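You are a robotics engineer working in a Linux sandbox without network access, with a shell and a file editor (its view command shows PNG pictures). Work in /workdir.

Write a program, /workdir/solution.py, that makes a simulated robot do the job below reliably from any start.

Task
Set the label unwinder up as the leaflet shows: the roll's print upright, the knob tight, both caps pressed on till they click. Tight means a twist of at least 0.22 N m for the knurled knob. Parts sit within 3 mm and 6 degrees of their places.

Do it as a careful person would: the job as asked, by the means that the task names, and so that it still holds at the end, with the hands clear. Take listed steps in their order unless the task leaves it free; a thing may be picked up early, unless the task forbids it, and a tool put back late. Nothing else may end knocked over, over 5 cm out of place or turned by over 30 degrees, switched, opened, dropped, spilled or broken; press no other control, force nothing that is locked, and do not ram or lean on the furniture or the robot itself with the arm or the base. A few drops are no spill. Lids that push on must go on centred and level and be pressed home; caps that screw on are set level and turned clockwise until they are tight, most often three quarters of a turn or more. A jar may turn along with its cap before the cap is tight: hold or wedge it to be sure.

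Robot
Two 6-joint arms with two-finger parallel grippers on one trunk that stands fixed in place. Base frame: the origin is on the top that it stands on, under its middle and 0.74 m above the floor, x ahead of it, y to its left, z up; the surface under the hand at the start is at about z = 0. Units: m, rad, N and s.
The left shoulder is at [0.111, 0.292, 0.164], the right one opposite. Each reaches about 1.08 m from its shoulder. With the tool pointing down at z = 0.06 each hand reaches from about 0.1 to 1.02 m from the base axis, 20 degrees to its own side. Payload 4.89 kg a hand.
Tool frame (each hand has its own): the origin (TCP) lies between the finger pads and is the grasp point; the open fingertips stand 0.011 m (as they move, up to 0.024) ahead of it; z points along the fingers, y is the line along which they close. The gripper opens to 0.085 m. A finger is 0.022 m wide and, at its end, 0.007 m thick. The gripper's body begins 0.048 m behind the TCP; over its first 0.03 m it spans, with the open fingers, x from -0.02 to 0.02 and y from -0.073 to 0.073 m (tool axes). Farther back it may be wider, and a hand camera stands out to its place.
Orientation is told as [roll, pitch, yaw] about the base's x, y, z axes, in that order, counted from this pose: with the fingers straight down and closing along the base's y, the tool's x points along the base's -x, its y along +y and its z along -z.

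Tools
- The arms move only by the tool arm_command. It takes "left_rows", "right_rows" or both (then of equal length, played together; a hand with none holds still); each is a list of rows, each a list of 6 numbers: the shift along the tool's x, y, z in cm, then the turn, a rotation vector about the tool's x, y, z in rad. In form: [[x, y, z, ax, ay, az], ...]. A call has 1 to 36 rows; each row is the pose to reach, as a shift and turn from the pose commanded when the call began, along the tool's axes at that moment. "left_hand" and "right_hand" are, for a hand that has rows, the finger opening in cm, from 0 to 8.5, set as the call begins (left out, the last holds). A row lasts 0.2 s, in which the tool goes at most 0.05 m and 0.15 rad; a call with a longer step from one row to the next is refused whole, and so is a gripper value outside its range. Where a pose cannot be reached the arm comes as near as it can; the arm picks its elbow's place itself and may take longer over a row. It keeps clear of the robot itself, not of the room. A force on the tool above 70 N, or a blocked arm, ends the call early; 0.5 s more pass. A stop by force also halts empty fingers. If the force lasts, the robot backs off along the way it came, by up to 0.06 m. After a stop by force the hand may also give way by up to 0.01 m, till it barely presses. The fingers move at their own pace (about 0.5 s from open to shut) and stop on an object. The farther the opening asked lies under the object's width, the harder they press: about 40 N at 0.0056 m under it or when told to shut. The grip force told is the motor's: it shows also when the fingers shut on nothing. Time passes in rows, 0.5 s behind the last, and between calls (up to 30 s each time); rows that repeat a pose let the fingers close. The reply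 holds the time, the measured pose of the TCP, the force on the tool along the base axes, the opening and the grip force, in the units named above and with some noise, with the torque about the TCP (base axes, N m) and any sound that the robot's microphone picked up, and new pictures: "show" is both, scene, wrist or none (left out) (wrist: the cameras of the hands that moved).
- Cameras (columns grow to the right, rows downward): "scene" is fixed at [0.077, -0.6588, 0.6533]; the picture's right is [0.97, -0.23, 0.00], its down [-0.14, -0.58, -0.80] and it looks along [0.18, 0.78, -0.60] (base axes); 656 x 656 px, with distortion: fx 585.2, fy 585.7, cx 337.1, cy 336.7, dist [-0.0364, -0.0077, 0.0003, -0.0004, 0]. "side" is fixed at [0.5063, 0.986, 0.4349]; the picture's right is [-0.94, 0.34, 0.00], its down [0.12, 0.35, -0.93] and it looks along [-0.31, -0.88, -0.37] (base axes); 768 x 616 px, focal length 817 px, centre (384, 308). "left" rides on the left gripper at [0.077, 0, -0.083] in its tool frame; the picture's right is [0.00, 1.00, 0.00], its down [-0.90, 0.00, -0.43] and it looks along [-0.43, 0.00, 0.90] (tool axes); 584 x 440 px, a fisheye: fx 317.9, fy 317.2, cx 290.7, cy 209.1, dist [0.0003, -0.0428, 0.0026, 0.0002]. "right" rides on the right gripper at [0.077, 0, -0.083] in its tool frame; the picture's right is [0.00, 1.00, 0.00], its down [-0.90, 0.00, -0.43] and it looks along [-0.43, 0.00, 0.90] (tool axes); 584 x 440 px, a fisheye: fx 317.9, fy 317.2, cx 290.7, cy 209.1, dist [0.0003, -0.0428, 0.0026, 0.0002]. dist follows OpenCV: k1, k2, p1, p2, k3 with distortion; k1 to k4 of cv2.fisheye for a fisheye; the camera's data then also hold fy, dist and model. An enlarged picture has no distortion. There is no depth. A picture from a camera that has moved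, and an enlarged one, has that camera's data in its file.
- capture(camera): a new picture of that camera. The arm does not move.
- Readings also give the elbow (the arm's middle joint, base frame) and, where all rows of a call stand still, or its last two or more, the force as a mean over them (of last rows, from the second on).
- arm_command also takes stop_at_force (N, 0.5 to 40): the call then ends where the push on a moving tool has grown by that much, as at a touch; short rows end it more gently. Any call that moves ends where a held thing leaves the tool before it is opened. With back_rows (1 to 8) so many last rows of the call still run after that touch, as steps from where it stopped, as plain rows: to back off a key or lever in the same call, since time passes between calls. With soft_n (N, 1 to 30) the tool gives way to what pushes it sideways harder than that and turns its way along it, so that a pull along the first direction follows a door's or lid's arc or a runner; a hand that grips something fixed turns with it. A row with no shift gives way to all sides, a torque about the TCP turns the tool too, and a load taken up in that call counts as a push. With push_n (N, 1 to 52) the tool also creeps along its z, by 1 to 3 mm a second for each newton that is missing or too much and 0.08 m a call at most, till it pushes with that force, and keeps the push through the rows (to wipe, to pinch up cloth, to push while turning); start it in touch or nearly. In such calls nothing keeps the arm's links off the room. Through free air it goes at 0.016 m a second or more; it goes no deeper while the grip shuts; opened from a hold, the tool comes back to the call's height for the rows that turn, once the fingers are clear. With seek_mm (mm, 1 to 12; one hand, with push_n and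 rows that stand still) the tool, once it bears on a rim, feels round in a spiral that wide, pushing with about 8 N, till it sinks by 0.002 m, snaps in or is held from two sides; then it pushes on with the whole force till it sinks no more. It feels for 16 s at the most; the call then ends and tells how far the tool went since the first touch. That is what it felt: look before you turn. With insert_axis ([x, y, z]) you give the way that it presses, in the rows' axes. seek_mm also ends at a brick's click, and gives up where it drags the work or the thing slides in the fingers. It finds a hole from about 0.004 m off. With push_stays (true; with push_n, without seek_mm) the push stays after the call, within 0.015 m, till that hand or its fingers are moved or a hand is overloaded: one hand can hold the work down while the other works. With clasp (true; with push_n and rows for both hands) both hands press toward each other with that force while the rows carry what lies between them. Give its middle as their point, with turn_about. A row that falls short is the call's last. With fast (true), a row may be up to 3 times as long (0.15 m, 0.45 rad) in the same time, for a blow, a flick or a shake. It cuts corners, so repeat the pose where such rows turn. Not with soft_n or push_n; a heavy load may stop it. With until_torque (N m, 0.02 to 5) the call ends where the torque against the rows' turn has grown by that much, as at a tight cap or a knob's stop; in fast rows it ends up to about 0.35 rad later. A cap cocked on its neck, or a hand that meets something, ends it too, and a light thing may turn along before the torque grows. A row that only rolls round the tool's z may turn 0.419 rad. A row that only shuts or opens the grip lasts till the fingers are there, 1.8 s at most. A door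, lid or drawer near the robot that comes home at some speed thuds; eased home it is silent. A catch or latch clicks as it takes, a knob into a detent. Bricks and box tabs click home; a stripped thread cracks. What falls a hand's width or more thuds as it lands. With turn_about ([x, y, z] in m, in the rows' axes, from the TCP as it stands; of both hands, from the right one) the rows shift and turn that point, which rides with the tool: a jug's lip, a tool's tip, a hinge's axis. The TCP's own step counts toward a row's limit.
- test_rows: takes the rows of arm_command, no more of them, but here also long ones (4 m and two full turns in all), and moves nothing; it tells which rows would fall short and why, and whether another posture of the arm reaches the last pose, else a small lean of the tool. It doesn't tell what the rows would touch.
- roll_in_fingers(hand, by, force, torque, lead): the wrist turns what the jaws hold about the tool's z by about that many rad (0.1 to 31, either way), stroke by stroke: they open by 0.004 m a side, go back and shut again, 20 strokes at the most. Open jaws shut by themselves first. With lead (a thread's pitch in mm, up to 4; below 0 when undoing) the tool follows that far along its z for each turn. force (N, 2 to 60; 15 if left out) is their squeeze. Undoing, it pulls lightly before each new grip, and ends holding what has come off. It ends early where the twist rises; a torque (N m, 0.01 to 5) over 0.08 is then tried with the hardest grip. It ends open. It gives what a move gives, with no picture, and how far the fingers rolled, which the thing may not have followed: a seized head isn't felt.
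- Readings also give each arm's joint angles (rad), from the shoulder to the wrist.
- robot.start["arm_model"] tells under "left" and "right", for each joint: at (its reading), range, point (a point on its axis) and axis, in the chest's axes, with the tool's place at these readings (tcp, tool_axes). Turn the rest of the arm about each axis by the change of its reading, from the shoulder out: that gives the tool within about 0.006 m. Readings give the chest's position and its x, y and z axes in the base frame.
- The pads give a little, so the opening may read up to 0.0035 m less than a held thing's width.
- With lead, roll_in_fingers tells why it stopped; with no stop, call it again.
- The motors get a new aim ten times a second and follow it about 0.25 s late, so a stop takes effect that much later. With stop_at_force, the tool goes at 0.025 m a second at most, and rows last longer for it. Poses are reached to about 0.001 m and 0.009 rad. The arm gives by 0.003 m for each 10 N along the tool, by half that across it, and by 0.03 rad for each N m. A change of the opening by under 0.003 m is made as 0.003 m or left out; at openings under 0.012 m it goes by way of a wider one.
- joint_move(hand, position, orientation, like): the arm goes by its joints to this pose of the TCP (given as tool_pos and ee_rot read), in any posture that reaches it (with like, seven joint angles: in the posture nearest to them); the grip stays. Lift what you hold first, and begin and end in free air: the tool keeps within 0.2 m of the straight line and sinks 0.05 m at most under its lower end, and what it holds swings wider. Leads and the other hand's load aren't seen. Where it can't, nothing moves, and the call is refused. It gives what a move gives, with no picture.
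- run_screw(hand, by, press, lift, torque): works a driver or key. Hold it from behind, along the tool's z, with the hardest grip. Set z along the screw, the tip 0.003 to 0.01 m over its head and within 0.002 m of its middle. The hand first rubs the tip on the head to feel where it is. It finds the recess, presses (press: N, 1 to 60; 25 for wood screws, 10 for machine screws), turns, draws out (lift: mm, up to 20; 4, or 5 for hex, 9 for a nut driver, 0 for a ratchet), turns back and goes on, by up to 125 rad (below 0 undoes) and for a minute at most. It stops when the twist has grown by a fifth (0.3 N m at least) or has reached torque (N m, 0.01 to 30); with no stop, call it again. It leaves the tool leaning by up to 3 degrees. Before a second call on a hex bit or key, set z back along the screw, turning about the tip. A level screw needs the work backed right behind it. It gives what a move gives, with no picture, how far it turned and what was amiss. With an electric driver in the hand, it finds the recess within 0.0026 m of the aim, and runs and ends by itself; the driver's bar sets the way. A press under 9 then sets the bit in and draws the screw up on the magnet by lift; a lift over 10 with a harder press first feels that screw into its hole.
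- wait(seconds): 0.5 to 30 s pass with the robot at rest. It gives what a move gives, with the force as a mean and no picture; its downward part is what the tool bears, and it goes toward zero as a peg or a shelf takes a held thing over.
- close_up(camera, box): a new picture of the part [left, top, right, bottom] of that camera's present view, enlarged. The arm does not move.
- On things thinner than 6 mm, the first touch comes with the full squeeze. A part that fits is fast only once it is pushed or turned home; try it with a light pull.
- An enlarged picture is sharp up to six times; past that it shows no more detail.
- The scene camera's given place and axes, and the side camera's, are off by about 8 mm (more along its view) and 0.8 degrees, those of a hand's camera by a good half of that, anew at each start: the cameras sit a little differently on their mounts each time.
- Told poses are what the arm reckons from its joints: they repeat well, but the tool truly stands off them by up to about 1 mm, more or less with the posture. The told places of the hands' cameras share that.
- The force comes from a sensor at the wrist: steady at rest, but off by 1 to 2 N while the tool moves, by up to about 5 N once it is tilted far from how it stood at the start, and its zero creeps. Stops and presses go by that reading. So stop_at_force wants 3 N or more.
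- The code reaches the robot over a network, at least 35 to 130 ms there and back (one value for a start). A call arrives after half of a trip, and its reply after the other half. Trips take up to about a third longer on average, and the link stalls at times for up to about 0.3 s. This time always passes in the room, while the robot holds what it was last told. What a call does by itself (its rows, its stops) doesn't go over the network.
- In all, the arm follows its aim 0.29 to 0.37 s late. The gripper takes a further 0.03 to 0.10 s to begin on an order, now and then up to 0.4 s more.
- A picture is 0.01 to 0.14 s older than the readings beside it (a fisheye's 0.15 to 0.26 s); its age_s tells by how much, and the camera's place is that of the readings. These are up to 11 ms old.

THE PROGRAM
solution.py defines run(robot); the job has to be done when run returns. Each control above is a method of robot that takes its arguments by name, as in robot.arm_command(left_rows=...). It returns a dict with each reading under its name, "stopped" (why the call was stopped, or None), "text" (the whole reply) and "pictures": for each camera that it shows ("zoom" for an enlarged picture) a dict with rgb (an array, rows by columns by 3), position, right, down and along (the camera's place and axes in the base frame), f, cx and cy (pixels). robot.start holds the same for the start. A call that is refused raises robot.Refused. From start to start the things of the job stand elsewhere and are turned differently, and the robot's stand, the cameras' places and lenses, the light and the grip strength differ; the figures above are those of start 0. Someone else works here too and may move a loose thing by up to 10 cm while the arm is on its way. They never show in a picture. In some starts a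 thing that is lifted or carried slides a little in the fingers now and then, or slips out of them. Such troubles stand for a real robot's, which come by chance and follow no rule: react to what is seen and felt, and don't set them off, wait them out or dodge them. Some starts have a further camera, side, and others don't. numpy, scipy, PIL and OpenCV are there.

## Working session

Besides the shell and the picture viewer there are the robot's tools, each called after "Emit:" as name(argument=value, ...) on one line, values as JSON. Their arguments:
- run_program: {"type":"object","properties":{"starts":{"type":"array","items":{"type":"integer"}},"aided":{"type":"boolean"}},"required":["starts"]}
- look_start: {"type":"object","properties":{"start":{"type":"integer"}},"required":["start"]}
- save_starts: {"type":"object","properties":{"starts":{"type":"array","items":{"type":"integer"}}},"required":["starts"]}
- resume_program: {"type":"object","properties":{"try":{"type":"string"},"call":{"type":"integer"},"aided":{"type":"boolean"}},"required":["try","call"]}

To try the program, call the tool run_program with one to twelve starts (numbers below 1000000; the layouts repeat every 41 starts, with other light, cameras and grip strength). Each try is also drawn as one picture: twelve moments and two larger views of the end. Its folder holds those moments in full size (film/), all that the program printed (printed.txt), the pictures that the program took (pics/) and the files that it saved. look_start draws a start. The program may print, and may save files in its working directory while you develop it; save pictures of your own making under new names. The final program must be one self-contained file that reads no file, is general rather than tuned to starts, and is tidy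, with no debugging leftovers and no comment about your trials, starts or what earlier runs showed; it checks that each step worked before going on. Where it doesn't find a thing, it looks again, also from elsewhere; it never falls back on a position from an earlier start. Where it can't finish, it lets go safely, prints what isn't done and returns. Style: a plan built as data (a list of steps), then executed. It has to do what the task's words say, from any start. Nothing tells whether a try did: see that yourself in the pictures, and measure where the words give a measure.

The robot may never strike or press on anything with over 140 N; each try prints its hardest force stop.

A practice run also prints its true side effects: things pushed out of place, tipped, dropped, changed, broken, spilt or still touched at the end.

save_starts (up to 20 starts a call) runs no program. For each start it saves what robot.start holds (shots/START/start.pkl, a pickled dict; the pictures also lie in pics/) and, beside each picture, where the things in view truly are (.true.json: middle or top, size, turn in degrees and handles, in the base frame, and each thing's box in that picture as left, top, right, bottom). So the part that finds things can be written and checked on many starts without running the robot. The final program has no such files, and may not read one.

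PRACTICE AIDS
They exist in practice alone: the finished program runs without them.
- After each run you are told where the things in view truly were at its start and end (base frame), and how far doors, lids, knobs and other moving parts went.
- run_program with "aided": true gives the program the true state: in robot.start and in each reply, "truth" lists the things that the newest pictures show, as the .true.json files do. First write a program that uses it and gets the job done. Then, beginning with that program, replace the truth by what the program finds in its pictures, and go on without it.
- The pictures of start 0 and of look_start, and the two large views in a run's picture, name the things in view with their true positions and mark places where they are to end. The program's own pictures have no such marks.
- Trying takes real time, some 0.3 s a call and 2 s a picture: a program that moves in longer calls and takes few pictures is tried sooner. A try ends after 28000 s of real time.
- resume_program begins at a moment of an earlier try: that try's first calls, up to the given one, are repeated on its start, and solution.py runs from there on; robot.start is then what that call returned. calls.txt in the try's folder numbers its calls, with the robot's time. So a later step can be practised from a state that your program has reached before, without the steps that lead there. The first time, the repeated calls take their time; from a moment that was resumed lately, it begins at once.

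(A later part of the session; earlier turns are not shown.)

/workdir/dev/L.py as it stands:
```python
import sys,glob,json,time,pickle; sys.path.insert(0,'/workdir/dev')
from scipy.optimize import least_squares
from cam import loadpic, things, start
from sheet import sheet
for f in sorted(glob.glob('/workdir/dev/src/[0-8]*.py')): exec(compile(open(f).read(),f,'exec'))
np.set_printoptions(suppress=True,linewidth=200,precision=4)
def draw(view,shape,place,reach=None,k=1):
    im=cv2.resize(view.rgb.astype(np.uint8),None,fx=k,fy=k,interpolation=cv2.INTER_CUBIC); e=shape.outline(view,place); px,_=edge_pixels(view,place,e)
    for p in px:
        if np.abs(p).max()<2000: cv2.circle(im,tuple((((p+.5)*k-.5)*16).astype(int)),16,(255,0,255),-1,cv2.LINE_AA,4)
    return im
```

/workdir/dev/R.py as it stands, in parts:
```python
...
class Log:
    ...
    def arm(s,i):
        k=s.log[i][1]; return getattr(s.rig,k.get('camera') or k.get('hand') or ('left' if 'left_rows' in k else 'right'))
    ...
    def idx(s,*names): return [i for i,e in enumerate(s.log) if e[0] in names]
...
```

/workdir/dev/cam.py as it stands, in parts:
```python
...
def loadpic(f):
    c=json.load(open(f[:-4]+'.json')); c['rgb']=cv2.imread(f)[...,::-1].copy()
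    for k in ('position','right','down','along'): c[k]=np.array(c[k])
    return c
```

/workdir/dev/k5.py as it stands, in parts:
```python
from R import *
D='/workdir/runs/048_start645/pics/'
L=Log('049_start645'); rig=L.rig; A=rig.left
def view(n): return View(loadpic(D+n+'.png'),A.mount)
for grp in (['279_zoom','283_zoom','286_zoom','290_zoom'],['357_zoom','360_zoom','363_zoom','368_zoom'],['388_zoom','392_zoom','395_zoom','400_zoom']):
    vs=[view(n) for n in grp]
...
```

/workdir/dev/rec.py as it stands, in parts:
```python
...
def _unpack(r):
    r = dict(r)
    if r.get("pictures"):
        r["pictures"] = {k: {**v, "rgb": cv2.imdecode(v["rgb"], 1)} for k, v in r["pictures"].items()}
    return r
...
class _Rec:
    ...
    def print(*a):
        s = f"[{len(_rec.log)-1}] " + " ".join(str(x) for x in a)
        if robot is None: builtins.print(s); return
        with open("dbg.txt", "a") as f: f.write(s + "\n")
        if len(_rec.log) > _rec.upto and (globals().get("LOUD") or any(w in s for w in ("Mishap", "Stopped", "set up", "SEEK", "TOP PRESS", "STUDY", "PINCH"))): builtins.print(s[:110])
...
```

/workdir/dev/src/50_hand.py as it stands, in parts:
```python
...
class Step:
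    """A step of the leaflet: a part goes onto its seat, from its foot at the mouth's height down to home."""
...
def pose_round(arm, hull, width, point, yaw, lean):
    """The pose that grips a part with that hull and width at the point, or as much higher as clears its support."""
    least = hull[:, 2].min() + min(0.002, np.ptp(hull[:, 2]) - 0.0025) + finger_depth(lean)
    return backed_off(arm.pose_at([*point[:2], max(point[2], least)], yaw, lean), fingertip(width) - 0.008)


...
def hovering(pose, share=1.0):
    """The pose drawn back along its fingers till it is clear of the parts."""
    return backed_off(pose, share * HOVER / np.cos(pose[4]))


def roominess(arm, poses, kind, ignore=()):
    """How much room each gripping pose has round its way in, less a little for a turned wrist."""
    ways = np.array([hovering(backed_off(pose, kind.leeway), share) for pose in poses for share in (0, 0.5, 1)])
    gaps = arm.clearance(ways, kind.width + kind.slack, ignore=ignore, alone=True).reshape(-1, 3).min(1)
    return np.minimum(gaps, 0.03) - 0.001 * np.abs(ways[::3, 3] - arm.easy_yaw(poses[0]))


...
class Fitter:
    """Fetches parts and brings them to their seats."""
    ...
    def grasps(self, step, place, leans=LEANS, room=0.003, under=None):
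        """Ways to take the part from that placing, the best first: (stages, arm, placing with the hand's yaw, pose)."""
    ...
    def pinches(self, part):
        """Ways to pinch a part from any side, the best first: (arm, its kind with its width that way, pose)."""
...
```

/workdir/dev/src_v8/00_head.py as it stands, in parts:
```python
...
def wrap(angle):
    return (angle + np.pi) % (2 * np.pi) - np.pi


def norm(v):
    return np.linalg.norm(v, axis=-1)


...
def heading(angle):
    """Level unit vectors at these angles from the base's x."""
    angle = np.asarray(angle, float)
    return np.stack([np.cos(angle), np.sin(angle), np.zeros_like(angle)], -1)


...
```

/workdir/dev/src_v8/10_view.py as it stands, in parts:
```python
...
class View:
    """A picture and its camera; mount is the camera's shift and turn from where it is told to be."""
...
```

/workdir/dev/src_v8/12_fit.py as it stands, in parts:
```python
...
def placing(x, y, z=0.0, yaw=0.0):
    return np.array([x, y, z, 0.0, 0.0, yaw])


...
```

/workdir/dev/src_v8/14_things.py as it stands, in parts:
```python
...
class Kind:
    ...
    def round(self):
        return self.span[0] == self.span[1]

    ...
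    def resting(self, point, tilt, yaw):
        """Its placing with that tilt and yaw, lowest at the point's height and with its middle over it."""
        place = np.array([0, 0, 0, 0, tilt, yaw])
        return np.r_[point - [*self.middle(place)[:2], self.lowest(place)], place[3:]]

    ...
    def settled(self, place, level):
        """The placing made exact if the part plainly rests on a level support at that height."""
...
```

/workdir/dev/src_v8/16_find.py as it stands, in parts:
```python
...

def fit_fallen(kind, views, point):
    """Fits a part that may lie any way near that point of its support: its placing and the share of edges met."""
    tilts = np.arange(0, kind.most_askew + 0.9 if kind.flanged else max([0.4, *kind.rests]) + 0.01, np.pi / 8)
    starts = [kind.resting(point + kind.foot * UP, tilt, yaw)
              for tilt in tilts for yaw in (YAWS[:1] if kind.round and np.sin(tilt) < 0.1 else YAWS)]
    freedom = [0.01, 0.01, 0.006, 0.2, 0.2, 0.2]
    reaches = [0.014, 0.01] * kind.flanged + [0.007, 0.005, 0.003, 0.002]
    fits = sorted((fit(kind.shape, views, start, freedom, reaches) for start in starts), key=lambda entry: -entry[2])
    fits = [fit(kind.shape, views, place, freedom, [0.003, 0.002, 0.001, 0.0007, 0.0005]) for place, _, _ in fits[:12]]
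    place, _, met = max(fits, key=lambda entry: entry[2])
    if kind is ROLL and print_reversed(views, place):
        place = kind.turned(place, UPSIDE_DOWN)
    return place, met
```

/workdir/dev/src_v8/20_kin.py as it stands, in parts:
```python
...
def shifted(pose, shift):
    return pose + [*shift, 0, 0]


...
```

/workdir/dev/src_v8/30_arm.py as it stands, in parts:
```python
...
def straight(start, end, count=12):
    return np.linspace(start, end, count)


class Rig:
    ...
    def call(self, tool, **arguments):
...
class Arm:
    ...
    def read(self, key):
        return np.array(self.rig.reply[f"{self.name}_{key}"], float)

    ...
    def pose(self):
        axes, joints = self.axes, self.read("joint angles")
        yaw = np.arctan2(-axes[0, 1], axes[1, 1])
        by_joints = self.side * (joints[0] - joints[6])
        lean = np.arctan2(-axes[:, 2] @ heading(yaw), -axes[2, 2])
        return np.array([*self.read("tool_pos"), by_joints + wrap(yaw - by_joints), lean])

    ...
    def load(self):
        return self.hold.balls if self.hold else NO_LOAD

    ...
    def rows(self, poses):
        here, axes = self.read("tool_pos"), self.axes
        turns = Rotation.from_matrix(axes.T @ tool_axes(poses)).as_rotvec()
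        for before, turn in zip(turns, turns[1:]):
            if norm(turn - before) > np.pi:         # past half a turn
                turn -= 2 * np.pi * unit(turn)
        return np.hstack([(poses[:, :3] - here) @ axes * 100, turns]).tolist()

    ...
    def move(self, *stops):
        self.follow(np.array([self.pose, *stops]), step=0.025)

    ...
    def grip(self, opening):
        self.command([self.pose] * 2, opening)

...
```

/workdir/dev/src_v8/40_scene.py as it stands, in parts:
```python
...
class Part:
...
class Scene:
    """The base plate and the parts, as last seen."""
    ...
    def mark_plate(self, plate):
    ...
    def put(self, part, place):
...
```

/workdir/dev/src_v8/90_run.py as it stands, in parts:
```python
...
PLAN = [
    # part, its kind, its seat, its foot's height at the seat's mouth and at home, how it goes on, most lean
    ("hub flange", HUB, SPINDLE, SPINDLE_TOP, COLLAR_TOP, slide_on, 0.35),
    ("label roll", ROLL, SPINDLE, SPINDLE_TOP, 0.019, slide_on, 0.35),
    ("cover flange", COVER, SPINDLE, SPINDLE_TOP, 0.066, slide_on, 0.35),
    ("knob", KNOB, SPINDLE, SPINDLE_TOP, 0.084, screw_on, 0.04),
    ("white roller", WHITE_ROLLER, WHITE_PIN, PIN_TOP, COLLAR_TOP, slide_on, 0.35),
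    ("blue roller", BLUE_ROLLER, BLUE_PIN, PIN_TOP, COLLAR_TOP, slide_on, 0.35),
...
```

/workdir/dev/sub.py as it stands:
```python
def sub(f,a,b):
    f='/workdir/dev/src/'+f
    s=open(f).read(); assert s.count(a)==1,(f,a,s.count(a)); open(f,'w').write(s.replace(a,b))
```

```bash
cd /workdir/dev; cat > k6.py <<'EOF'
from R import *
D='/workdir/runs/048_start645/pics/'
L=Log('049_start645'); rig=L.rig; A=rig.left
def view(n): return View(loadpic(D+n+'.png'),A.mount)
import inspect
src=open('src/16_find.py').read(); src=src[src.index('def fit_fallen'):]
for reaches in ('[0.007, 0.005, 0.003, 0.002]','[0.01, 0.007, 0.005, 0.003, 0.002]','[0.012, 0.008, 0.005, 0.003, 0.002]'):
  exec(src.replace('[0.007, 0.005, 0.003, 0.002]',reaches))
  for grp,p in ((['279_zoom','283_zoom','286_zoom','290_zoom'],(.156,-.393)),(['357_zoom','360_zoom','363_zoom','368_zoom'],(.156,-.392)),(['388_zoom','392_zoom','395_zoom','400_zoom'],(.152,-.392))):
    vs=[view(n) for n in grp]; t=time.time()
    place,met=fit_fallen(WHITE_ROLLER,vs,np.array([*p,0]))
    print(reaches,WHITE_ROLLER.middle(place),place[3:],round(met,2),round(time.time()-t,1))
# grasps
steps=[Step(Part(n,k),*r) for n,k,*r in [("white roller", WHITE_ROLLER, WHITE_PIN, PIN_TOP, COLLAR_TOP, slide_on, 0.35)]]
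sc=Scene(rig,[steps[0].part]); sc.room.leaflet=placing(.4843,.1169,0,.0106); sc.mark_plate(A.plate); F=Fitter(sc)
part=steps[0].part; sc.put(part,WHITE_ROLLER.resting(np.array([.1484,-.3867,0]),np.pi/2,5.4361))
print('grasps',len(F.grasps(steps[0],part.place)),'pinches',len(F.pinches(part)))
hull,middle=part.kind.hull(part.place),part.kind.middle(part.place)
res=[]
for turn in YAWS:
    yaw=part.place[5]+turn; kind=replace(part.kind,width=np.ptp(hull@heading(yaw+np.pi/2)),slack=.007)
    leans=np.arange(-.9,1.21,.15)
    poses=[pose_round(A,hull,kind.width,middle,yaw,l) for l in leans]
    rooms=roominess(A,poses,kind,[part.name]); i=rooms.argmax()
    print(round(wrap(yaw),2),round(kind.width,3),round(leans[i],2),round(rooms[i],4),(rooms*1000).round().astype(int))
EOF
python3 k6.py
```

```text
[0.007, 0.005, 0.003, 0.002] [ 0.1536 -0.3899  0.0173] [0.0482 1.2041 5.6511] 0.24 3.3
[0.007, 0.005, 0.003, 0.002] [ 0.1516 -0.3883  0.0171] [0.0098 1.4891 5.4666] 0.25 3.4
[0.007, 0.005, 0.003, 0.002] [ 0.1491 -0.3868  0.0141] [0.0219 1.6826 5.4032] 0.32 3.5
[0.01, 0.007, 0.005, 0.003, 0.002] [ 0.1488 -0.3866  0.0144] [-0.0098  1.6944  5.4041] 0.32 4.9
[0.01, 0.007, 0.005, 0.003, 0.002] [ 0.1488 -0.3867  0.0143] [-0.0094  1.6943  5.393 ] 0.31 4.6
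[0.01, 0.007, 0.005, 0.003, 0.002] [ 0.1485 -0.3867  0.0129] [0.0038 1.567  5.434 ] 0.64 4.6
[0.012, 0.008, 0.005, 0.003, 0.002] [ 0.1488 -0.3866  0.0144] [-0.0095  1.6944  5.4041] 0.32 4.8
[0.012, 0.008, 0.005, 0.003, 0.002] [ 0.1485 -0.3867  0.0129] [0.0008 1.5667 5.4359] 0.65 4.9
[0.012, 0.008, 0.005, 0.003, 0.002] [ 0.1485 -0.3867  0.0129] [0.0047 1.5671 5.4341] 0.64 4.8
grasps 0 pinches 1
-0.85 0.026 0.15 -0.0256 [  -34   -35   -36   -38   -40   -40   -30   -26 -1000 -1000 -1000 -1000 -1000 -1000 -1000]
-0.59 0.038 0.3 -0.0145 [  -54   -54   -50   -53   -54   -43   -27   -18   -14 -1001 -1001 -1001 -1001 -1001 -1001]
-0.32 0.048 0.45 -0.0144 [  -69   -63   -67   -73   -60   -37   -29   -31   -25   -14 -1001 -1001 -1001 -1001 -1001]
-0.06 0.054 0.6 -0.0067 [  -69   -72   -73   -73   -57   -49   -51   -47   -36   -20    -7   -23 -1001 -1001 -1001]
0.2 0.056 0.6 -0.0074 [  -89   -89   -89   -89   -66   -74   -71   -60   -43   -24    -7   -23   -41   -59 -1001]
0.46 0.055 0.6 -0.0074 [-1002 -1002   -94   -92   -69   -79   -75   -62   -44   -24    -7   -23   -24   -36   -50]
0.72 0.05 1.05 -0.0019 [-1002 -1002 -1002 -1002   -65   -72   -69   -52   -39   -21    -4   -13   -23    -2   -18]
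0.99 0.055 1.05 -0.0105 [-1002 -1002 -1002 -1002   -68   -74   -71   -48   -33   -18   -12   -12   -11   -11   -43]
1.25 0.056 0.9 -0.0189 [-1002 -1002 -1002 -1002 -1002   -70   -55   -40   -29   -20   -20   -19   -19   -26   -50]
1.51 0.054 0.9 -0.0239 [-1003 -1003 -1003 -1003 -1003   -48   -41   -29   -27   -25   -24   -24   -24   -39 -1003]
1.77 0.048 -0.9 -1.0029 [-1003 -1003 -1003 -1003 -1003 -1003 -1003 -1003 -1003 -1003 -1003 -1003 -1003 -1003 -1003]
2.03 0.038 0.45 -0.0325 [-1003 -1003 -1003 -1003 -1003 -1003 -1003   -39   -37   -33 -1003 -1003 -1003 -1003 -1003]
2.29 0.026 -0.15 -0.0282 [-1003 -1003 -1003 -1003 -1003   -28   -32   -42   -43   -41   -39   -37   -36   -46   -66]
2.56 0.038 -0.3 -0.0166 [-1003 -1003 -1003 -1003   -17   -20   -29   -45   -56   -56   -52   -56   -56   -52   -57]
2.82 0.048 -0.3 -0.0128 [-1002 -1002 -1002   -13   -13   -20   -28   -39   -62   -74   -68   -64   -71   -71   -78]
3.08 0.054 -0.3 -0.0103 [-1002   -50   -30   -12   -10   -26   -39   -49   -58   -74   -75   -73   -66   -73   -78]
-2.94 0.056 -0.3 -0.0114 [  -70   -50   -30   -12   -11   -29   -46   -63   -73   -89   -90   -89   -89 -1002 -1002]
-2.68 0.055 -0.45 0.002 [  -24   -13    -5     2   -11   -29   -46   -65   -77   -92   -94 -1002 -1002 -1002 -1002]
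-2.42 0.05 -0.45 -0.0031 [  -23   -12    -3    -3   -10   -26   -40   -60   -70 -1001 -1001 -1001 -1001 -1001 -1001]
-2.16 0.055 -0.9 -0.0102 [  -10   -11   -11   -11   -11   -20   -38   -60   -71 -1001 -1001 -1001 -1001 -1001 -1001]
-1.89 0.056 -0.9 -0.0173 [  -17   -18   -18   -18   -18   -20   -32   -47 -1001 -1001 -1001 -1001 -1001 -1001 -1001]
-1.63 0.054 -0.9 -0.0218 [  -22   -22   -22   -23   -25   -27   -32   -45 -1001 -1001 -1001 -1001 -1001 -1001 -1001]
-1.37 0.048 -0.9 -0.0257 [  -26   -26   -27   -28   -29   -31   -37   -39 -1000 -1000 -1000 -1000 -1000 -1000 -1000]
-1.11 0.038 -0.45 -0.0294 [  -36   -30   -30   -29   -33   -36   -36   -33 -1000 -1000 -1000 -1000 -1000 -1000 -1000]
```

```bash
cd /workdir/dev; cat src/90_run.py | tail -45; cat exp_way.py | tail -30; cat way_tail.py; sed -n '/^[0-9]*: */p' /dev/null; sed -n 220,232p ../runs/048_start645/calls.txt
```

```text
def carry_out(fitter, step):
    """Does one step, and goes about it afresh after a mishap."""
    fitter.rig.sounds.clear()
    for attempt in range(ATTEMPTS):
        try:
            arm = fitter.recover(step) if attempt else None
            if arm is None:
                arm = fitter.fetch(step)
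                fitter.present(arm, step)
            step.fasten(fitter, arm, step)
            fitter.confirm(arm, step)
            return
        except Trouble as trouble:
            print(f"Mishap: {trouble}.")
            if "not to be seen" in str(trouble): break  #DBG
    raise Trouble(f"the {step.part.name} could not be fitted")


def give_up(fitter, step):
    """Leaves a part that is still held on the table."""
    with contextlib.suppress(Trouble):
        arm = fitter.withdraw()
        if arm:
            fitter.set_down(arm, step, np.inf)


def run(robot):
    rig = Rig(robot)
    steps = [Step(Part(name, kind), *rest) for name, kind, *rest in PLAN]
    scene = Scene(rig, [step.part for step in steps])
    fitter = Fitter(scene)
    try:
        scene.survey()
        while steps:
            carry_out(fitter, steps[0])
            steps.pop(0)
        print("The label unwinder is set up.")
    except Exception as trouble:        # whatever went wrong, the hands still have to come clear
        print(f"Stopped: {trouble}. Not done: {', '.join(step.part.name for step in steps)}.")
        give_up(fitter, steps[0])
    for arm in rig.arms:
        with contextlib.suppress(Trouble):
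            arm.retire()
        with contextlib.suppress(Trouble):
            arm.retire()

# ---- dev only: stage drops on the way to the seat
DROP = {"hub flange", "label roll", "cover flange"}
_present, _carry, _dropped = Fitter.present, carry_out, set()
def _drop_present(self, arm, step):
    name = step.part.name
    if name in DROP and name not in _dropped:
        _dropped.add(name)
        rng = np.random.default_rng(int(abs(self.scene.plate[1]) * 1e7) + len(_dropped))
        _, home = self.seat_pose(arm, arm.hold, step)
        goal = shifted(home, (max(step.mouth + 0.02, TRAVEL_FLOOR + 0.005) - step.home) * UP)
        arm.other.retire()
        path = next(arm.routes(goal, TRAVEL_FLOOR), None)
        if path is not None:
            path = np.array([np.interp(np.linspace(0, 1, 40), np.linspace(0, 1, len(path)), c) for c in path.T]).T
            cut = rng.integers(12, 36)
            arm.follow(path[:cut])
            arm.command(path[cut + 3::4], step.part.kind.width + 0.012)
            arm.rig.call("wait", seconds=1.5)
            raise Trouble(f"staged drop of {name} at {cut}")
    _present(self, arm, step)
Fitter.present = _drop_present
def carry_out(fitter, step):
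    if step.part.name == "knob":
        print("three are set up")
        for arm in fitter.rig.arms: arm.retire()
        raise _Done()
    _carry(fitter, step)

# ---- dev only: stage drops on the way to the seat
DROP = {"hub flange", "label roll", "cover flange"}
_present, _carry, _dropped = Fitter.present, carry_out, set()
def _drop_present(self, arm, step):
    name = step.part.name
    if name in DROP and name not in _dropped:
        _dropped.add(name)
        rng = np.random.default_rng(int(abs(self.scene.plate[1]) * 1e7) + len(_dropped))
        _, home = self.seat_pose(arm, arm.hold, step)
        goal = shifted(home, (max(step.mouth + 0.02, TRAVEL_FLOOR + 0.005) - step.home) * UP)
        arm.other.retire()
        path = next(arm.routes(goal, TRAVEL_FLOOR), None)
        if path is not None:
            path = np.array([np.interp(np.linspace(0, 1, 40), np.linspace(0, 1, len(path)), c) for c in path.T]).T
            cut = rng.integers(12, 36)
            arm.follow(path[:cut])
            arm.command(path[cut + 3::4], step.part.kind.width + 0.012)
            arm.rig.call("wait", seconds=1.5)
            raise Trouble(f"staged drop of {name} at {cut}")
    _present(self, arm, step)
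Fitter.present = _drop_present
def carry_out(fitter, step):
    if step.part.name == "knob":
        print("three are set up")
        for arm in fitter.rig.arms: arm.retire()
        raise _Done()
    _carry(fitter, step)
220 584.7 s close_up
221 584.9 s test_rows
222 587.1 s arm_command
223 587.3 s test_rows
224 589.3 s arm_command
225 590.7 s arm_command
226 592.7 s arm_command
227 592.8 s test_rows
228 595.4 s arm_command
229 595.6 s capture
230 595.7 s test_rows
231 600.7 s arm_command
232 600.9 s capture
```

```bash
cd /workdir/dev; cat > res_tail.py <<'EOF'

# ---- dev only: take up a try at the white roller
def _setup(robot):
    old = _unpack(pickle.load(open("/workdir/runs/049_start645/log.pkl", "rb"))[0][2])
    now, robot.start = robot.start, old
    rig = Rig(robot); rig.reply = now
    steps = [Step(Part(name, kind), *rest) for name, kind, *rest in PLAN]
    scene = Scene(rig, [step.part for step in steps]); fitter = Fitter(scene)
    rig.left.plate, rig.left.mount = placing(.2851, .006, 0, -1.5675), np.array([-0.0022, 0.0056, 0.0082, -0.0012, -0.0047, -0.0031])
    rig.right.plate, rig.right.mount = placing(.2853, .0048, 0, -1.5695), np.array([0.001, -0.0039, 0.0033, -0.0004, 0.0011, -0.0082])
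    rig.room.leaflet = placing(.4843, .1169, 0, .0106); scene.mark_plate(rig.right.plate)
    for step in steps[:4]:
        step.part.loose = False; rig.room.add(step.seat, step.place(rig.left), step.part.kind.body)
    for step, place in zip(steps[5:], (placing(.402, .087), placing(.247, -.182), placing(.4, -.063), placing(.321, -.239, .006, np.radians(-18)))):
        scene.put(step.part, place)
    steps[4].part.last_at = np.array([.28, -.3]); steps[4].part.disturbed = True
    return rig, scene, fitter, steps[4:]
EOF
cat > probe_tail.py <<'EOF'
LOUD = True
def run(robot):
    rig, scene, F, steps = _setup(robot)
    part, A = steps[0].part, rig.left
    scene.put(part, WHITE_ROLLER.resting(np.array([.1484, -.3867, 0]), np.pi / 2, 5.4361))
    hull, middle = part.kind.hull(part.place), part.kind.middle(part.place)
    A.grip(0.06)
    A.go(np.array([.25, -.3, .3, -1.2, 0]))
    for turn in YAWS:
        yaw = part.place[5] + turn; kind = replace(part.kind, width=np.ptp(hull @ heading(yaw + np.pi / 2)), slack=.007)
        leans = np.arange(-.9, 1.21, .15)
        poses = [pose_round(A, hull, kind.width, middle, yaw, l) for l in leans]
        rooms = roominess(A, poses, kind, [part.name])
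        for l, p, r in zip(leans, poses, rooms):
            if r > -0.012:
                t = rig.call("test_rows", left_rows=A.rows(np.array([*straight(A.pose, shifted(hovering(p), .1 * UP), 8), hovering(p), hovering(p, .5), p])))["text"]
                builtins.print(round(p[3], 2), round(l, 2), round(r, 4), t.replace("\n", " ")[:170])
EOF
cat src/90_run.py res_tail.py probe_tail.py > exp_res.py; ./build.sh dev/exp_res.py
```

```text
(no output)
```

Emit:
resume_program(try="048_start645", call=228)

```text
start 645: the program ran to its end; ended at 603 s after 27 calls; force stops 0; side effects: none; picture: runs/054_start645/film.png
truly, at the start (base frame, m): hub flange middle [0.216, 0.216, 0.025], turned -84.0 degrees; basil label roll middle [0.357, 0.391, 0.023], turned -20.0 degrees; cover flange middle [0.362, 0.22, 0.009], turned 112.0 degrees; guide roller middle [0.402, 0.087, 0.025], turned -17.0 degrees; guide roller middle [0.282, -0.334, 0.025], turned -168.0 degrees; peel plate middle [0.321, -0.239, 0.036], turned -108.0 degrees; knurled knob middle [0.072, 0.126, 0.009], turned -58.0 degrees; retaining cap middle [0.247, -0.182, 0.008], turned 39.0 degrees; retaining cap middle [0.4, -0.063, 0.008], turned -177.0 degrees; leaflet middle [0.575, 0.126, 0.133], turned -89.0 degrees; plate stand middle [0.321, -0.239, 0.008], turned -108.0 degrees
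truly, at the end (base frame, m): hub flange middle [0.285, 0.07, 0.041], turned -99.0 degrees; basil label roll middle [0.285, 0.069, 0.042], turned -26.0 degrees; cover flange middle [0.285, 0.07, 0.075], turned 93.0 degrees; guide roller middle [0.402, 0.087, 0.025], turned -17.0 degrees; guide roller middle [0.147, -0.388, 0.013], turned -139.0 degrees; peel plate middle [0.321, -0.239, 0.036], turned -108.0 degrees; knurled knob middle [0.285, 0.07, 0.092], turned -120.0 degrees; retaining cap middle [0.247, -0.182, 0.008], turned 39.0 degrees; retaining cap middle [0.4, -0.063, 0.008], turned -177.0 degrees; thick roller middle [0.26, -0.392, 0.03], turned -90.0 degrees; plate stand middle [0.321, -0.239, 0.008], turned -108.0 degrees; thinnest roller middle [0.26, -0.45, 0.03], turned -90.0 degrees; thickest roller middle [0.26, -0.508, 0.03], turned -90.0 degrees; roller rack middle [0.26, -0.48, 0.017], turned -90.0 degrees; thumb nut middle [0.385, -0.465, 0.009], turned -90.0 degrees; thin roller middle [0.26, -0.566, 0.03], turned -90.0 degrees
w 10, 11 (row 10: the arm would meet the other arm; short by 0.028 m and 0.0 rad; no clear posture reaches the last pose from here)
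-2.94 -0.3 -0.0114 left hand would fall short: row 10, 11 (row 10: the arm would meet the robot's body; short by 0.024 m and 0.0 rad; no clear posture reaches the last pose from here)
-2.68 -0.6 -0.0045 left hand would fall short: row 11 (row 11: the arm would meet the robot's body; short by 0.034 m and 0.0 rad; no clear posture reaches the last pose from here)
-2.68 -0.45 0.002 left hand would fall short: row 11 (row 11: the arm would meet the robot's body; short by 0.044 m and 0.0 rad; no clear posture reaches the last pose from here)
-2.68 -0.3 -0.0112 left hand would fall short: row 10, 11 (row 10: the arm would meet the robot's body; short by 0.019 m and 0.0 rad; no clear posture reaches the last pose from here)
-2.42 -0.9 -0.0089 left hand would fall short: row 11 (row 11: the arm would meet the robot's body; short by 0.036 m and 0.0 rad; no clear posture reaches the last pose from here)
-2.42 -0.6 -0.0035 left hand would fall short: row 11 (row 11: the arm would meet the robot's body; short by 0.05 m and 0.0 rad; no clear posture reaches the last pose from here)
-2.42 -0.45 -0.0031 left hand would fall short: row 10, 11 (row 10: the arm would meet the robot's body; short by 0.018 m and 0.0 rad; no clear posture reaches the last pose from here)
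-2.42 -0.3 -0.0097 left hand would fall short: row 10, 11 (row 10: the arm would meet the robot's body; short by 0.026 m and 0.0 rad; no clear posture reaches the last pose from here)
-2.16 -0.9 -0.0102 left hand would fall short: row 11 (row 11: the arm would meet the robot's body; short by 0.05 m and 0.0 rad; no clear posture reaches the last pose from here)
-2.16 -0.75 -0.0108 left hand would fall short: row 11 (row 11: the arm would meet the robot's body; short by 0.058 m and 0.0 rad; no clear posture reaches the last pose from here)
-2.16 -0.6 -0.0111 left hand would fall short: row 10, 11 (row 10: the arm would meet the robot's body; short by 0.019 m and 0.0 rad; no clear posture reaches the last pose from here)
-2.16 -0.45 -0.0112 left hand would fall short: row 10, 11 (row 10: the arm would meet the robot's body; short by 0.027 m and 0.0 rad; no clear posture reaches the last pose from here)
-2.16 -0.3 -0.0111 left hand would fall short: row 10, 11 (row 10: the arm would meet the robot's body; short by 0.031 m and 0.0 rad; no clear posture reaches the last pose from here)
```

```bash
cd /workdir/dev; cat > k7.py <<'EOF'
from R import *
import re,os
KINDS={'hub':HUB,'label':ROLL,'cover':COVER,'knob':KNOB,'white roller\'s':CAP,'blue roller\'s':CAP,'white':WHITE_ROLLER,'blue':BLUE_ROLLER}
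cases=[]
for d in sorted(glob.glob('/workdir/runs/0[34][0-9]_start*')):
    if not os.path.exists(d+'/dbg.txt') or not os.path.exists(d+'/log.pkl'): continue
    txt=open(d+'/dbg.txt').read()
    if 'STUDY' not in txt or 'CAL' not in txt: continue
    try: L=Log(d.split('/')[-1])
    except Exception as e: print(d,e); continue
    for l in txt.splitlines():
        m=re.match(r'\[(\d+)\]\s+STUDY (.*?) (\d) \[(.*?)\] \[(.*?)\] ([\d.]+)',l)
        if not m or float(m[6])<0.4: continue
        name=m[2]; key=[k for k in KINDS if name.startswith(k)]
        if not key: continue
        n=int(m[1]); idx=[i for i in L.idx('close_up') if i<=n][-int(m[3]):]
        try: vs=[L.view(i) for i in idx]
        except Exception as e: continue
        mid=np.array(m[4].split(),float)
        cases.append((d[-12:],n,key[0],[({**v.picture},L.arm(idx[0]).mount,v.blind) for v in vs],mid,np.array(m[5].split(),float),float(m[6])))
D='/workdir/runs/048_start645/pics/'; A=Log('049_start645').rig.left
for grp in (['279_zoom','283_zoom','286_zoom','290_zoom'],['357_zoom','360_zoom','363_zoom','368_zoom']):
    cases.append(('645',0,'white',[(loadpic(D+n+'.png'),A.mount,None) for n in grp],np.array([.1485,-.3867,.013]),np.array([0,1.57,5.43]),.65))
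pickle.dump(cases,open('studies.pkl','wb')); print(len(cases))
import collections; print(collections.Counter(c[2] for c in cases))
EOF
python3 k7.py; sed -n '/^def fit_fallen/,$p' src/16_find.py
```

```text
193
Counter({"blue roller's": 33, 'label': 31, 'hub': 28, 'knob': 27, 'blue': 24, 'cover': 20, "white roller's": 16, 'white': 14})
def fit_fallen(kind, views, point):
    """Fits a part that may lie any way near that point of its support: its placing and the share of edges met."""
    tilts = np.arange(0, kind.most_askew + 0.9 if kind.flanged else max([0.4, *kind.rests]) + 0.01, np.pi / 8)
    starts = [kind.resting(point + kind.foot * UP, tilt, yaw)
              for tilt in tilts for yaw in (YAWS[:1] if kind.round and np.sin(tilt) < 0.1 else YAWS)]
    freedom = [0.01, 0.01, 0.006, 0.2, 0.2, 0.2]
    reaches = [0.014, 0.01] * kind.flanged + [0.007, 0.005, 0.003, 0.002]
    fits = sorted((fit(kind.shape, views, start, freedom, reaches) for start in starts), key=lambda entry: -entry[2])
    fits = [fit(kind.shape, views, place, freedom, [0.003, 0.002, 0.001, 0.0007, 0.0005]) for place, _, _ in fits[:12]]
    place, _, met = max(fits, key=lambda entry: entry[2])
    if kind is ROLL and print_reversed(views, place):
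        place = kind.turned(place, UPSIDE_DOWN)
    return place, met
```

```bash
cd /workdir/dev; cat > k8.py <<'EOF'
from R import *
import os
os.environ['OMP_NUM_THREADS']='1'; cv2.setNumThreads(1)
KINDS={'hub':HUB,'label':ROLL,'cover':COVER,'knob':KNOB,'white roller\'s':CAP,'blue roller\'s':CAP,'white':WHITE_ROLLER,'blue':BLUE_ROLLER}
cases=pickle.load(open('studies.pkl','rb'))
half=int(sys.argv[1]); cases=[c for i,c in enumerate(cases) if i%3==0 or c[0]=='645'][half::2]
rng=np.random.default_rng(half)
for name,n,key,vv,mid,ang,met0 in cases:
    kind=KINDS[key]; vs=[]
    for p,m,b in vv:
        v=View(p,m)
        if b is not None: v.blind=b
        vs.append(v)
    sup=kind.resting(np.zeros(3),ang[1],ang[2]); z=mid[2]-kind.middle(sup)[2]; z=min([0,.01,.019,.026,.069],key=lambda q:abs(q-z))
    pt=np.r_[mid[:2]+0.011*heading(rng.uniform(0,7))[:2],z]; out=[]; best=(None,0)
    for r in range(3):
        place,met=fit_fallen(kind,vs,pt); best=max(best,(place,met),key=lambda e:e[1]); pt=np.r_[kind.middle(best[0])[:2],z]
        out.append((round(norm(kind.middle(best[0])-mid)*1000,1),round(best[1],2)))
        if best[1]>met0-0.05: break
    print(name,n,key,round(ang[1],2),met0,[(float(a),float(b)) for a,b in out],flush=True)
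EOF
export OMP_NUM_THREADS=1 OPENBLAS_NUM_THREADS=1; (timeout 560 python3 k8.py 0 > k8_0.txt 2>&1 &) ; timeout 560 python3 k8.py 1 > k8_1.txt 2>&1; sleep 5; cat k8_0.txt k8_1.txt | wc -l; cat k8_0.txt k8_1.txt | grep '), ('
```

```text
66
030_start121 512 knob -0.03 0.69 [(10.1, 0.24), (0.1, 0.69)]
030_start125 434 knob 1.58 0.6 [(2.4, 0.29), (0.0, 0.59)]
039_start604 209 knob -0.03 0.73 [(8.1, 0.26), (0.1, 0.74)]
040_start619 218 blue 1.57 0.68 [(3.3, 0.29), (0.0, 0.67)]
040_start619 362 blue 1.57 0.7 [(3.2, 0.24), (0.1, 0.69)]
041_start619 300 blue 1.57 0.66 [(3.0, 0.38), (0.0, 0.65)]
s/042_start1 341 knob -0.03 0.58 [(8.4, 0.26), (0.1, 0.59)]
s/042_start1 661 white roller's 1.54 0.57 [(15.4, 0.24), (19.4, 0.28), (19.4, 0.28)]
s/042_start4 877 blue roller's 3.16 0.54 [(1.4, 0.28), (0.1, 0.53)]
s/043_start2 1030 blue roller's 1.56 0.55 [(2.4, 0.27), (0.1, 0.58)]
s/044_start2 1013 blue roller's -0.01 0.71 [(0.0, 0.65), (0.1, 0.65), (0.1, 0.65)]
645 0 white 1.57 0.65 [(6.5, 0.26), (1.9, 0.38), (0.2, 0.66)]
030_start121 342 label -1.58 0.62 [(5.9, 0.21), (0.1, 0.63)]
030_start124 237 label -1.59 0.75 [(7.2, 0.2), (0.1, 0.75)]
031_start133 213 knob 0.01 0.77 [(9.4, 0.27), (0.1, 0.75)]
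039_start611 291 white roller's 1.55 0.65 [(4.2, 0.28), (0.1, 0.61)]
040_start621 246 knob 3.16 0.75 [(8.8, 0.27), (1.8, 0.44), (0.1, 0.75)]
s/042_start1 213 knob 3.15 0.72 [(5.1, 0.25), (0.0, 0.71)]
s/042_start2 257 knob 0.02 0.8 [(6.2, 0.25), (0.1, 0.79)]
s/042_start4 746 blue roller's 3.15 0.44 [(9.0, 0.27), (7.7, 0.28), (2.2, 0.29)]
s/043_start2 773 blue roller's 1.56 0.5 [(3.6, 0.24), (0.0, 0.49)]
s/044_start2 885 blue roller's 1.56 0.51 [(2.3, 0.22), (0.1, 0.49)]
/047_start12 225 label 1.57 0.79 [(4.7, 0.24), (0.1, 0.8)]
645 0 white 1.57 0.65 [(14.8, 0.29), (14.8, 0.29), (14.8, 0.29)]
```

```bash
cd /workdir/dev; cp -r src src_v9; sed -n '/    def study/,/    def outlooks/p' src/40_scene.py; sed -n '/^def run_down/,/^def screw_on/p' src/60_steps.py
```

```text
    def study(self, part, point):
        """Looks closely from several sides at what lies at the point; tells whether it is the part, and notes how."""
        arm = self.look_down(point, 0.24 + self.support(point))
        near = [trace for trace in self.traces([arm.snap()], part.kind) if norm(trace - point) < 0.04] if arm else []
        if not near:
            return False
        point = np.r_[near[0], self.support(near[0])]
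        views = [arm.look(part.kind.shape, placing(*point), 0.035)]
        for yaw in arm.easy_yaw(point) + np.array([0, 2.1, -2.1, 1.05, -1.05]):
            if len(views) < 4 and arm.visit(point - 0.05 * heading(yaw) + 0.14 * UP, yaw):
                views.append(arm.look(part.kind.shape, placing(*point), 0.035))
        for view in views:
            view.blot(TRUNK_BAR)
        fits = [(*fit_fallen(kind, views, point), kind) for kind in (part.kind, part.kind.fallen) if kind]
        place, met, kind = max(fits, key=lambda entry: entry[1])
        print("   STUDY", part.name, len(views), kind.middle(place), place[3:], round(met, 2))  #DBG
        if met > 0.4:
            part.kind = kind
            self.put(part, kind.settled(place, point[2]))
        return met > 0.4

    def outlooks(self, point):
def run_down(arm, step):
    """Rolls the knob down its thread till it binds; gives how far short of home its turns have left it."""
    to_go = short_of(arm, step.home)
    home = shifted(arm.pose, -to_go * UP)
    for _ in range(6):
        reply = arm.rig.call("roll_in_fingers", hand=arm.name, by=28, force=20, torque=KNOB_TORQUE, lead=THREAD_PITCH)
        to_go = max(to_go - reply["fingers rolled"] / (2 * np.pi) * THREAD_PITCH / 1000, 0)
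        print("   roll", reply["fingers rolled"], reply["stopped"], round(to_go * 1000, 1), round(short_of(arm, step.home) * 1000, 1))  #DBG
        arm.move(np.r_[home[:3] + to_go * UP, arm.pose[3], home[4]])
        if reply["stopped"]:
            break
    return to_go


def screw_on(fitter, arm, step):
```

```bash
cd /workdir/dev; cat > ed.py <<'EOF'
from sub import sub
sub('60_steps.py','''    home = shifted(arm.pose, -to_go * UP)
''','''    home = np.r_[step.place(arm)[:2], arm.pose[2] - to_go]      # on the spindle's axis
''')
sub('60_steps.py','arm.move(np.r_[home[:3] + to_go * UP, arm.pose[3], home[4]])','arm.move(np.r_[home + to_go * UP, arm.pose[3], 0])')
sub('16_find.py','''    starts = [kind.resting(point + kind.foot * UP, tilt, yaw)
              for tilt in tilts for yaw in (YAWS[:1] if kind.round and np.sin(tilt) < 0.1 else YAWS)]
    freedom = [0.01, 0.01, 0.006, 0.2, 0.2, 0.2]
    reaches = [0.014, 0.01] * kind.flanged + [0.007, 0.005, 0.003, 0.002]
    fits = sorted((fit(kind.shape, views, start, freedom, reaches) for start in starts), key=lambda entry: -entry[2])
    fits = [fit(kind.shape, views, place, freedom, [0.003, 0.002, 0.001, 0.0007, 0.0005]) for place, _, _ in fits[:12]]
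    place, _, met = max(fits, key=lambda entry: entry[2])
''','''    turns = [(tilt, yaw) for tilt in tilts for yaw in (YAWS[:1] if kind.round and np.sin(tilt) < 0.1 else YAWS)]
    freedom, fits = [0.01, 0.01, 0.006, 0.2, 0.2, 0.2], []
    coarse, fine = [0.014, 0.01] * kind.flanged + [0.007, 0.005, 0.003, 0.002], [0.003, 0.002, 0.001, 0.0007, 0.0005]
    for _ in range(3):
        rough = [fit(kind.shape, views, kind.resting(point + kind.foot * UP, *turn), freedom, coarse) for turn in turns]
        rough.sort(key=lambda entry: -entry[2])
        fits += [fit(kind.shape, views, place, freedom, fine) for place, _, _ in rough[:12]]
        place, _, met = max(fits, key=lambda entry: entry[2])
        if met > 0.5:
            break
        point = np.r_[kind.middle(place)[:2], point[2]]     # a poor fit is begun afresh where it ended
''')
sub('40_scene.py','''        if met > 0.4:
            part.kind = kind
            self.put(part, kind.settled(place, point[2]))
        return met > 0.4
''','''        known = [other.kind.middle(other.place) for other in self.parts if other.place is not None]
        if met < 0.4 or any(norm(middle - kind.middle(place)) < 0.01 for middle in known):
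            return False
        part.kind = kind
        self.put(part, kind.settled(place, point[2]))
        return True
''')
EOF
python3 ed.py; ./final.sh; python3 lint.py; awk 'length>120 {print FILENAME": "FNR}' ../solution.py; ./build.sh -
```

```text
(no output)
```

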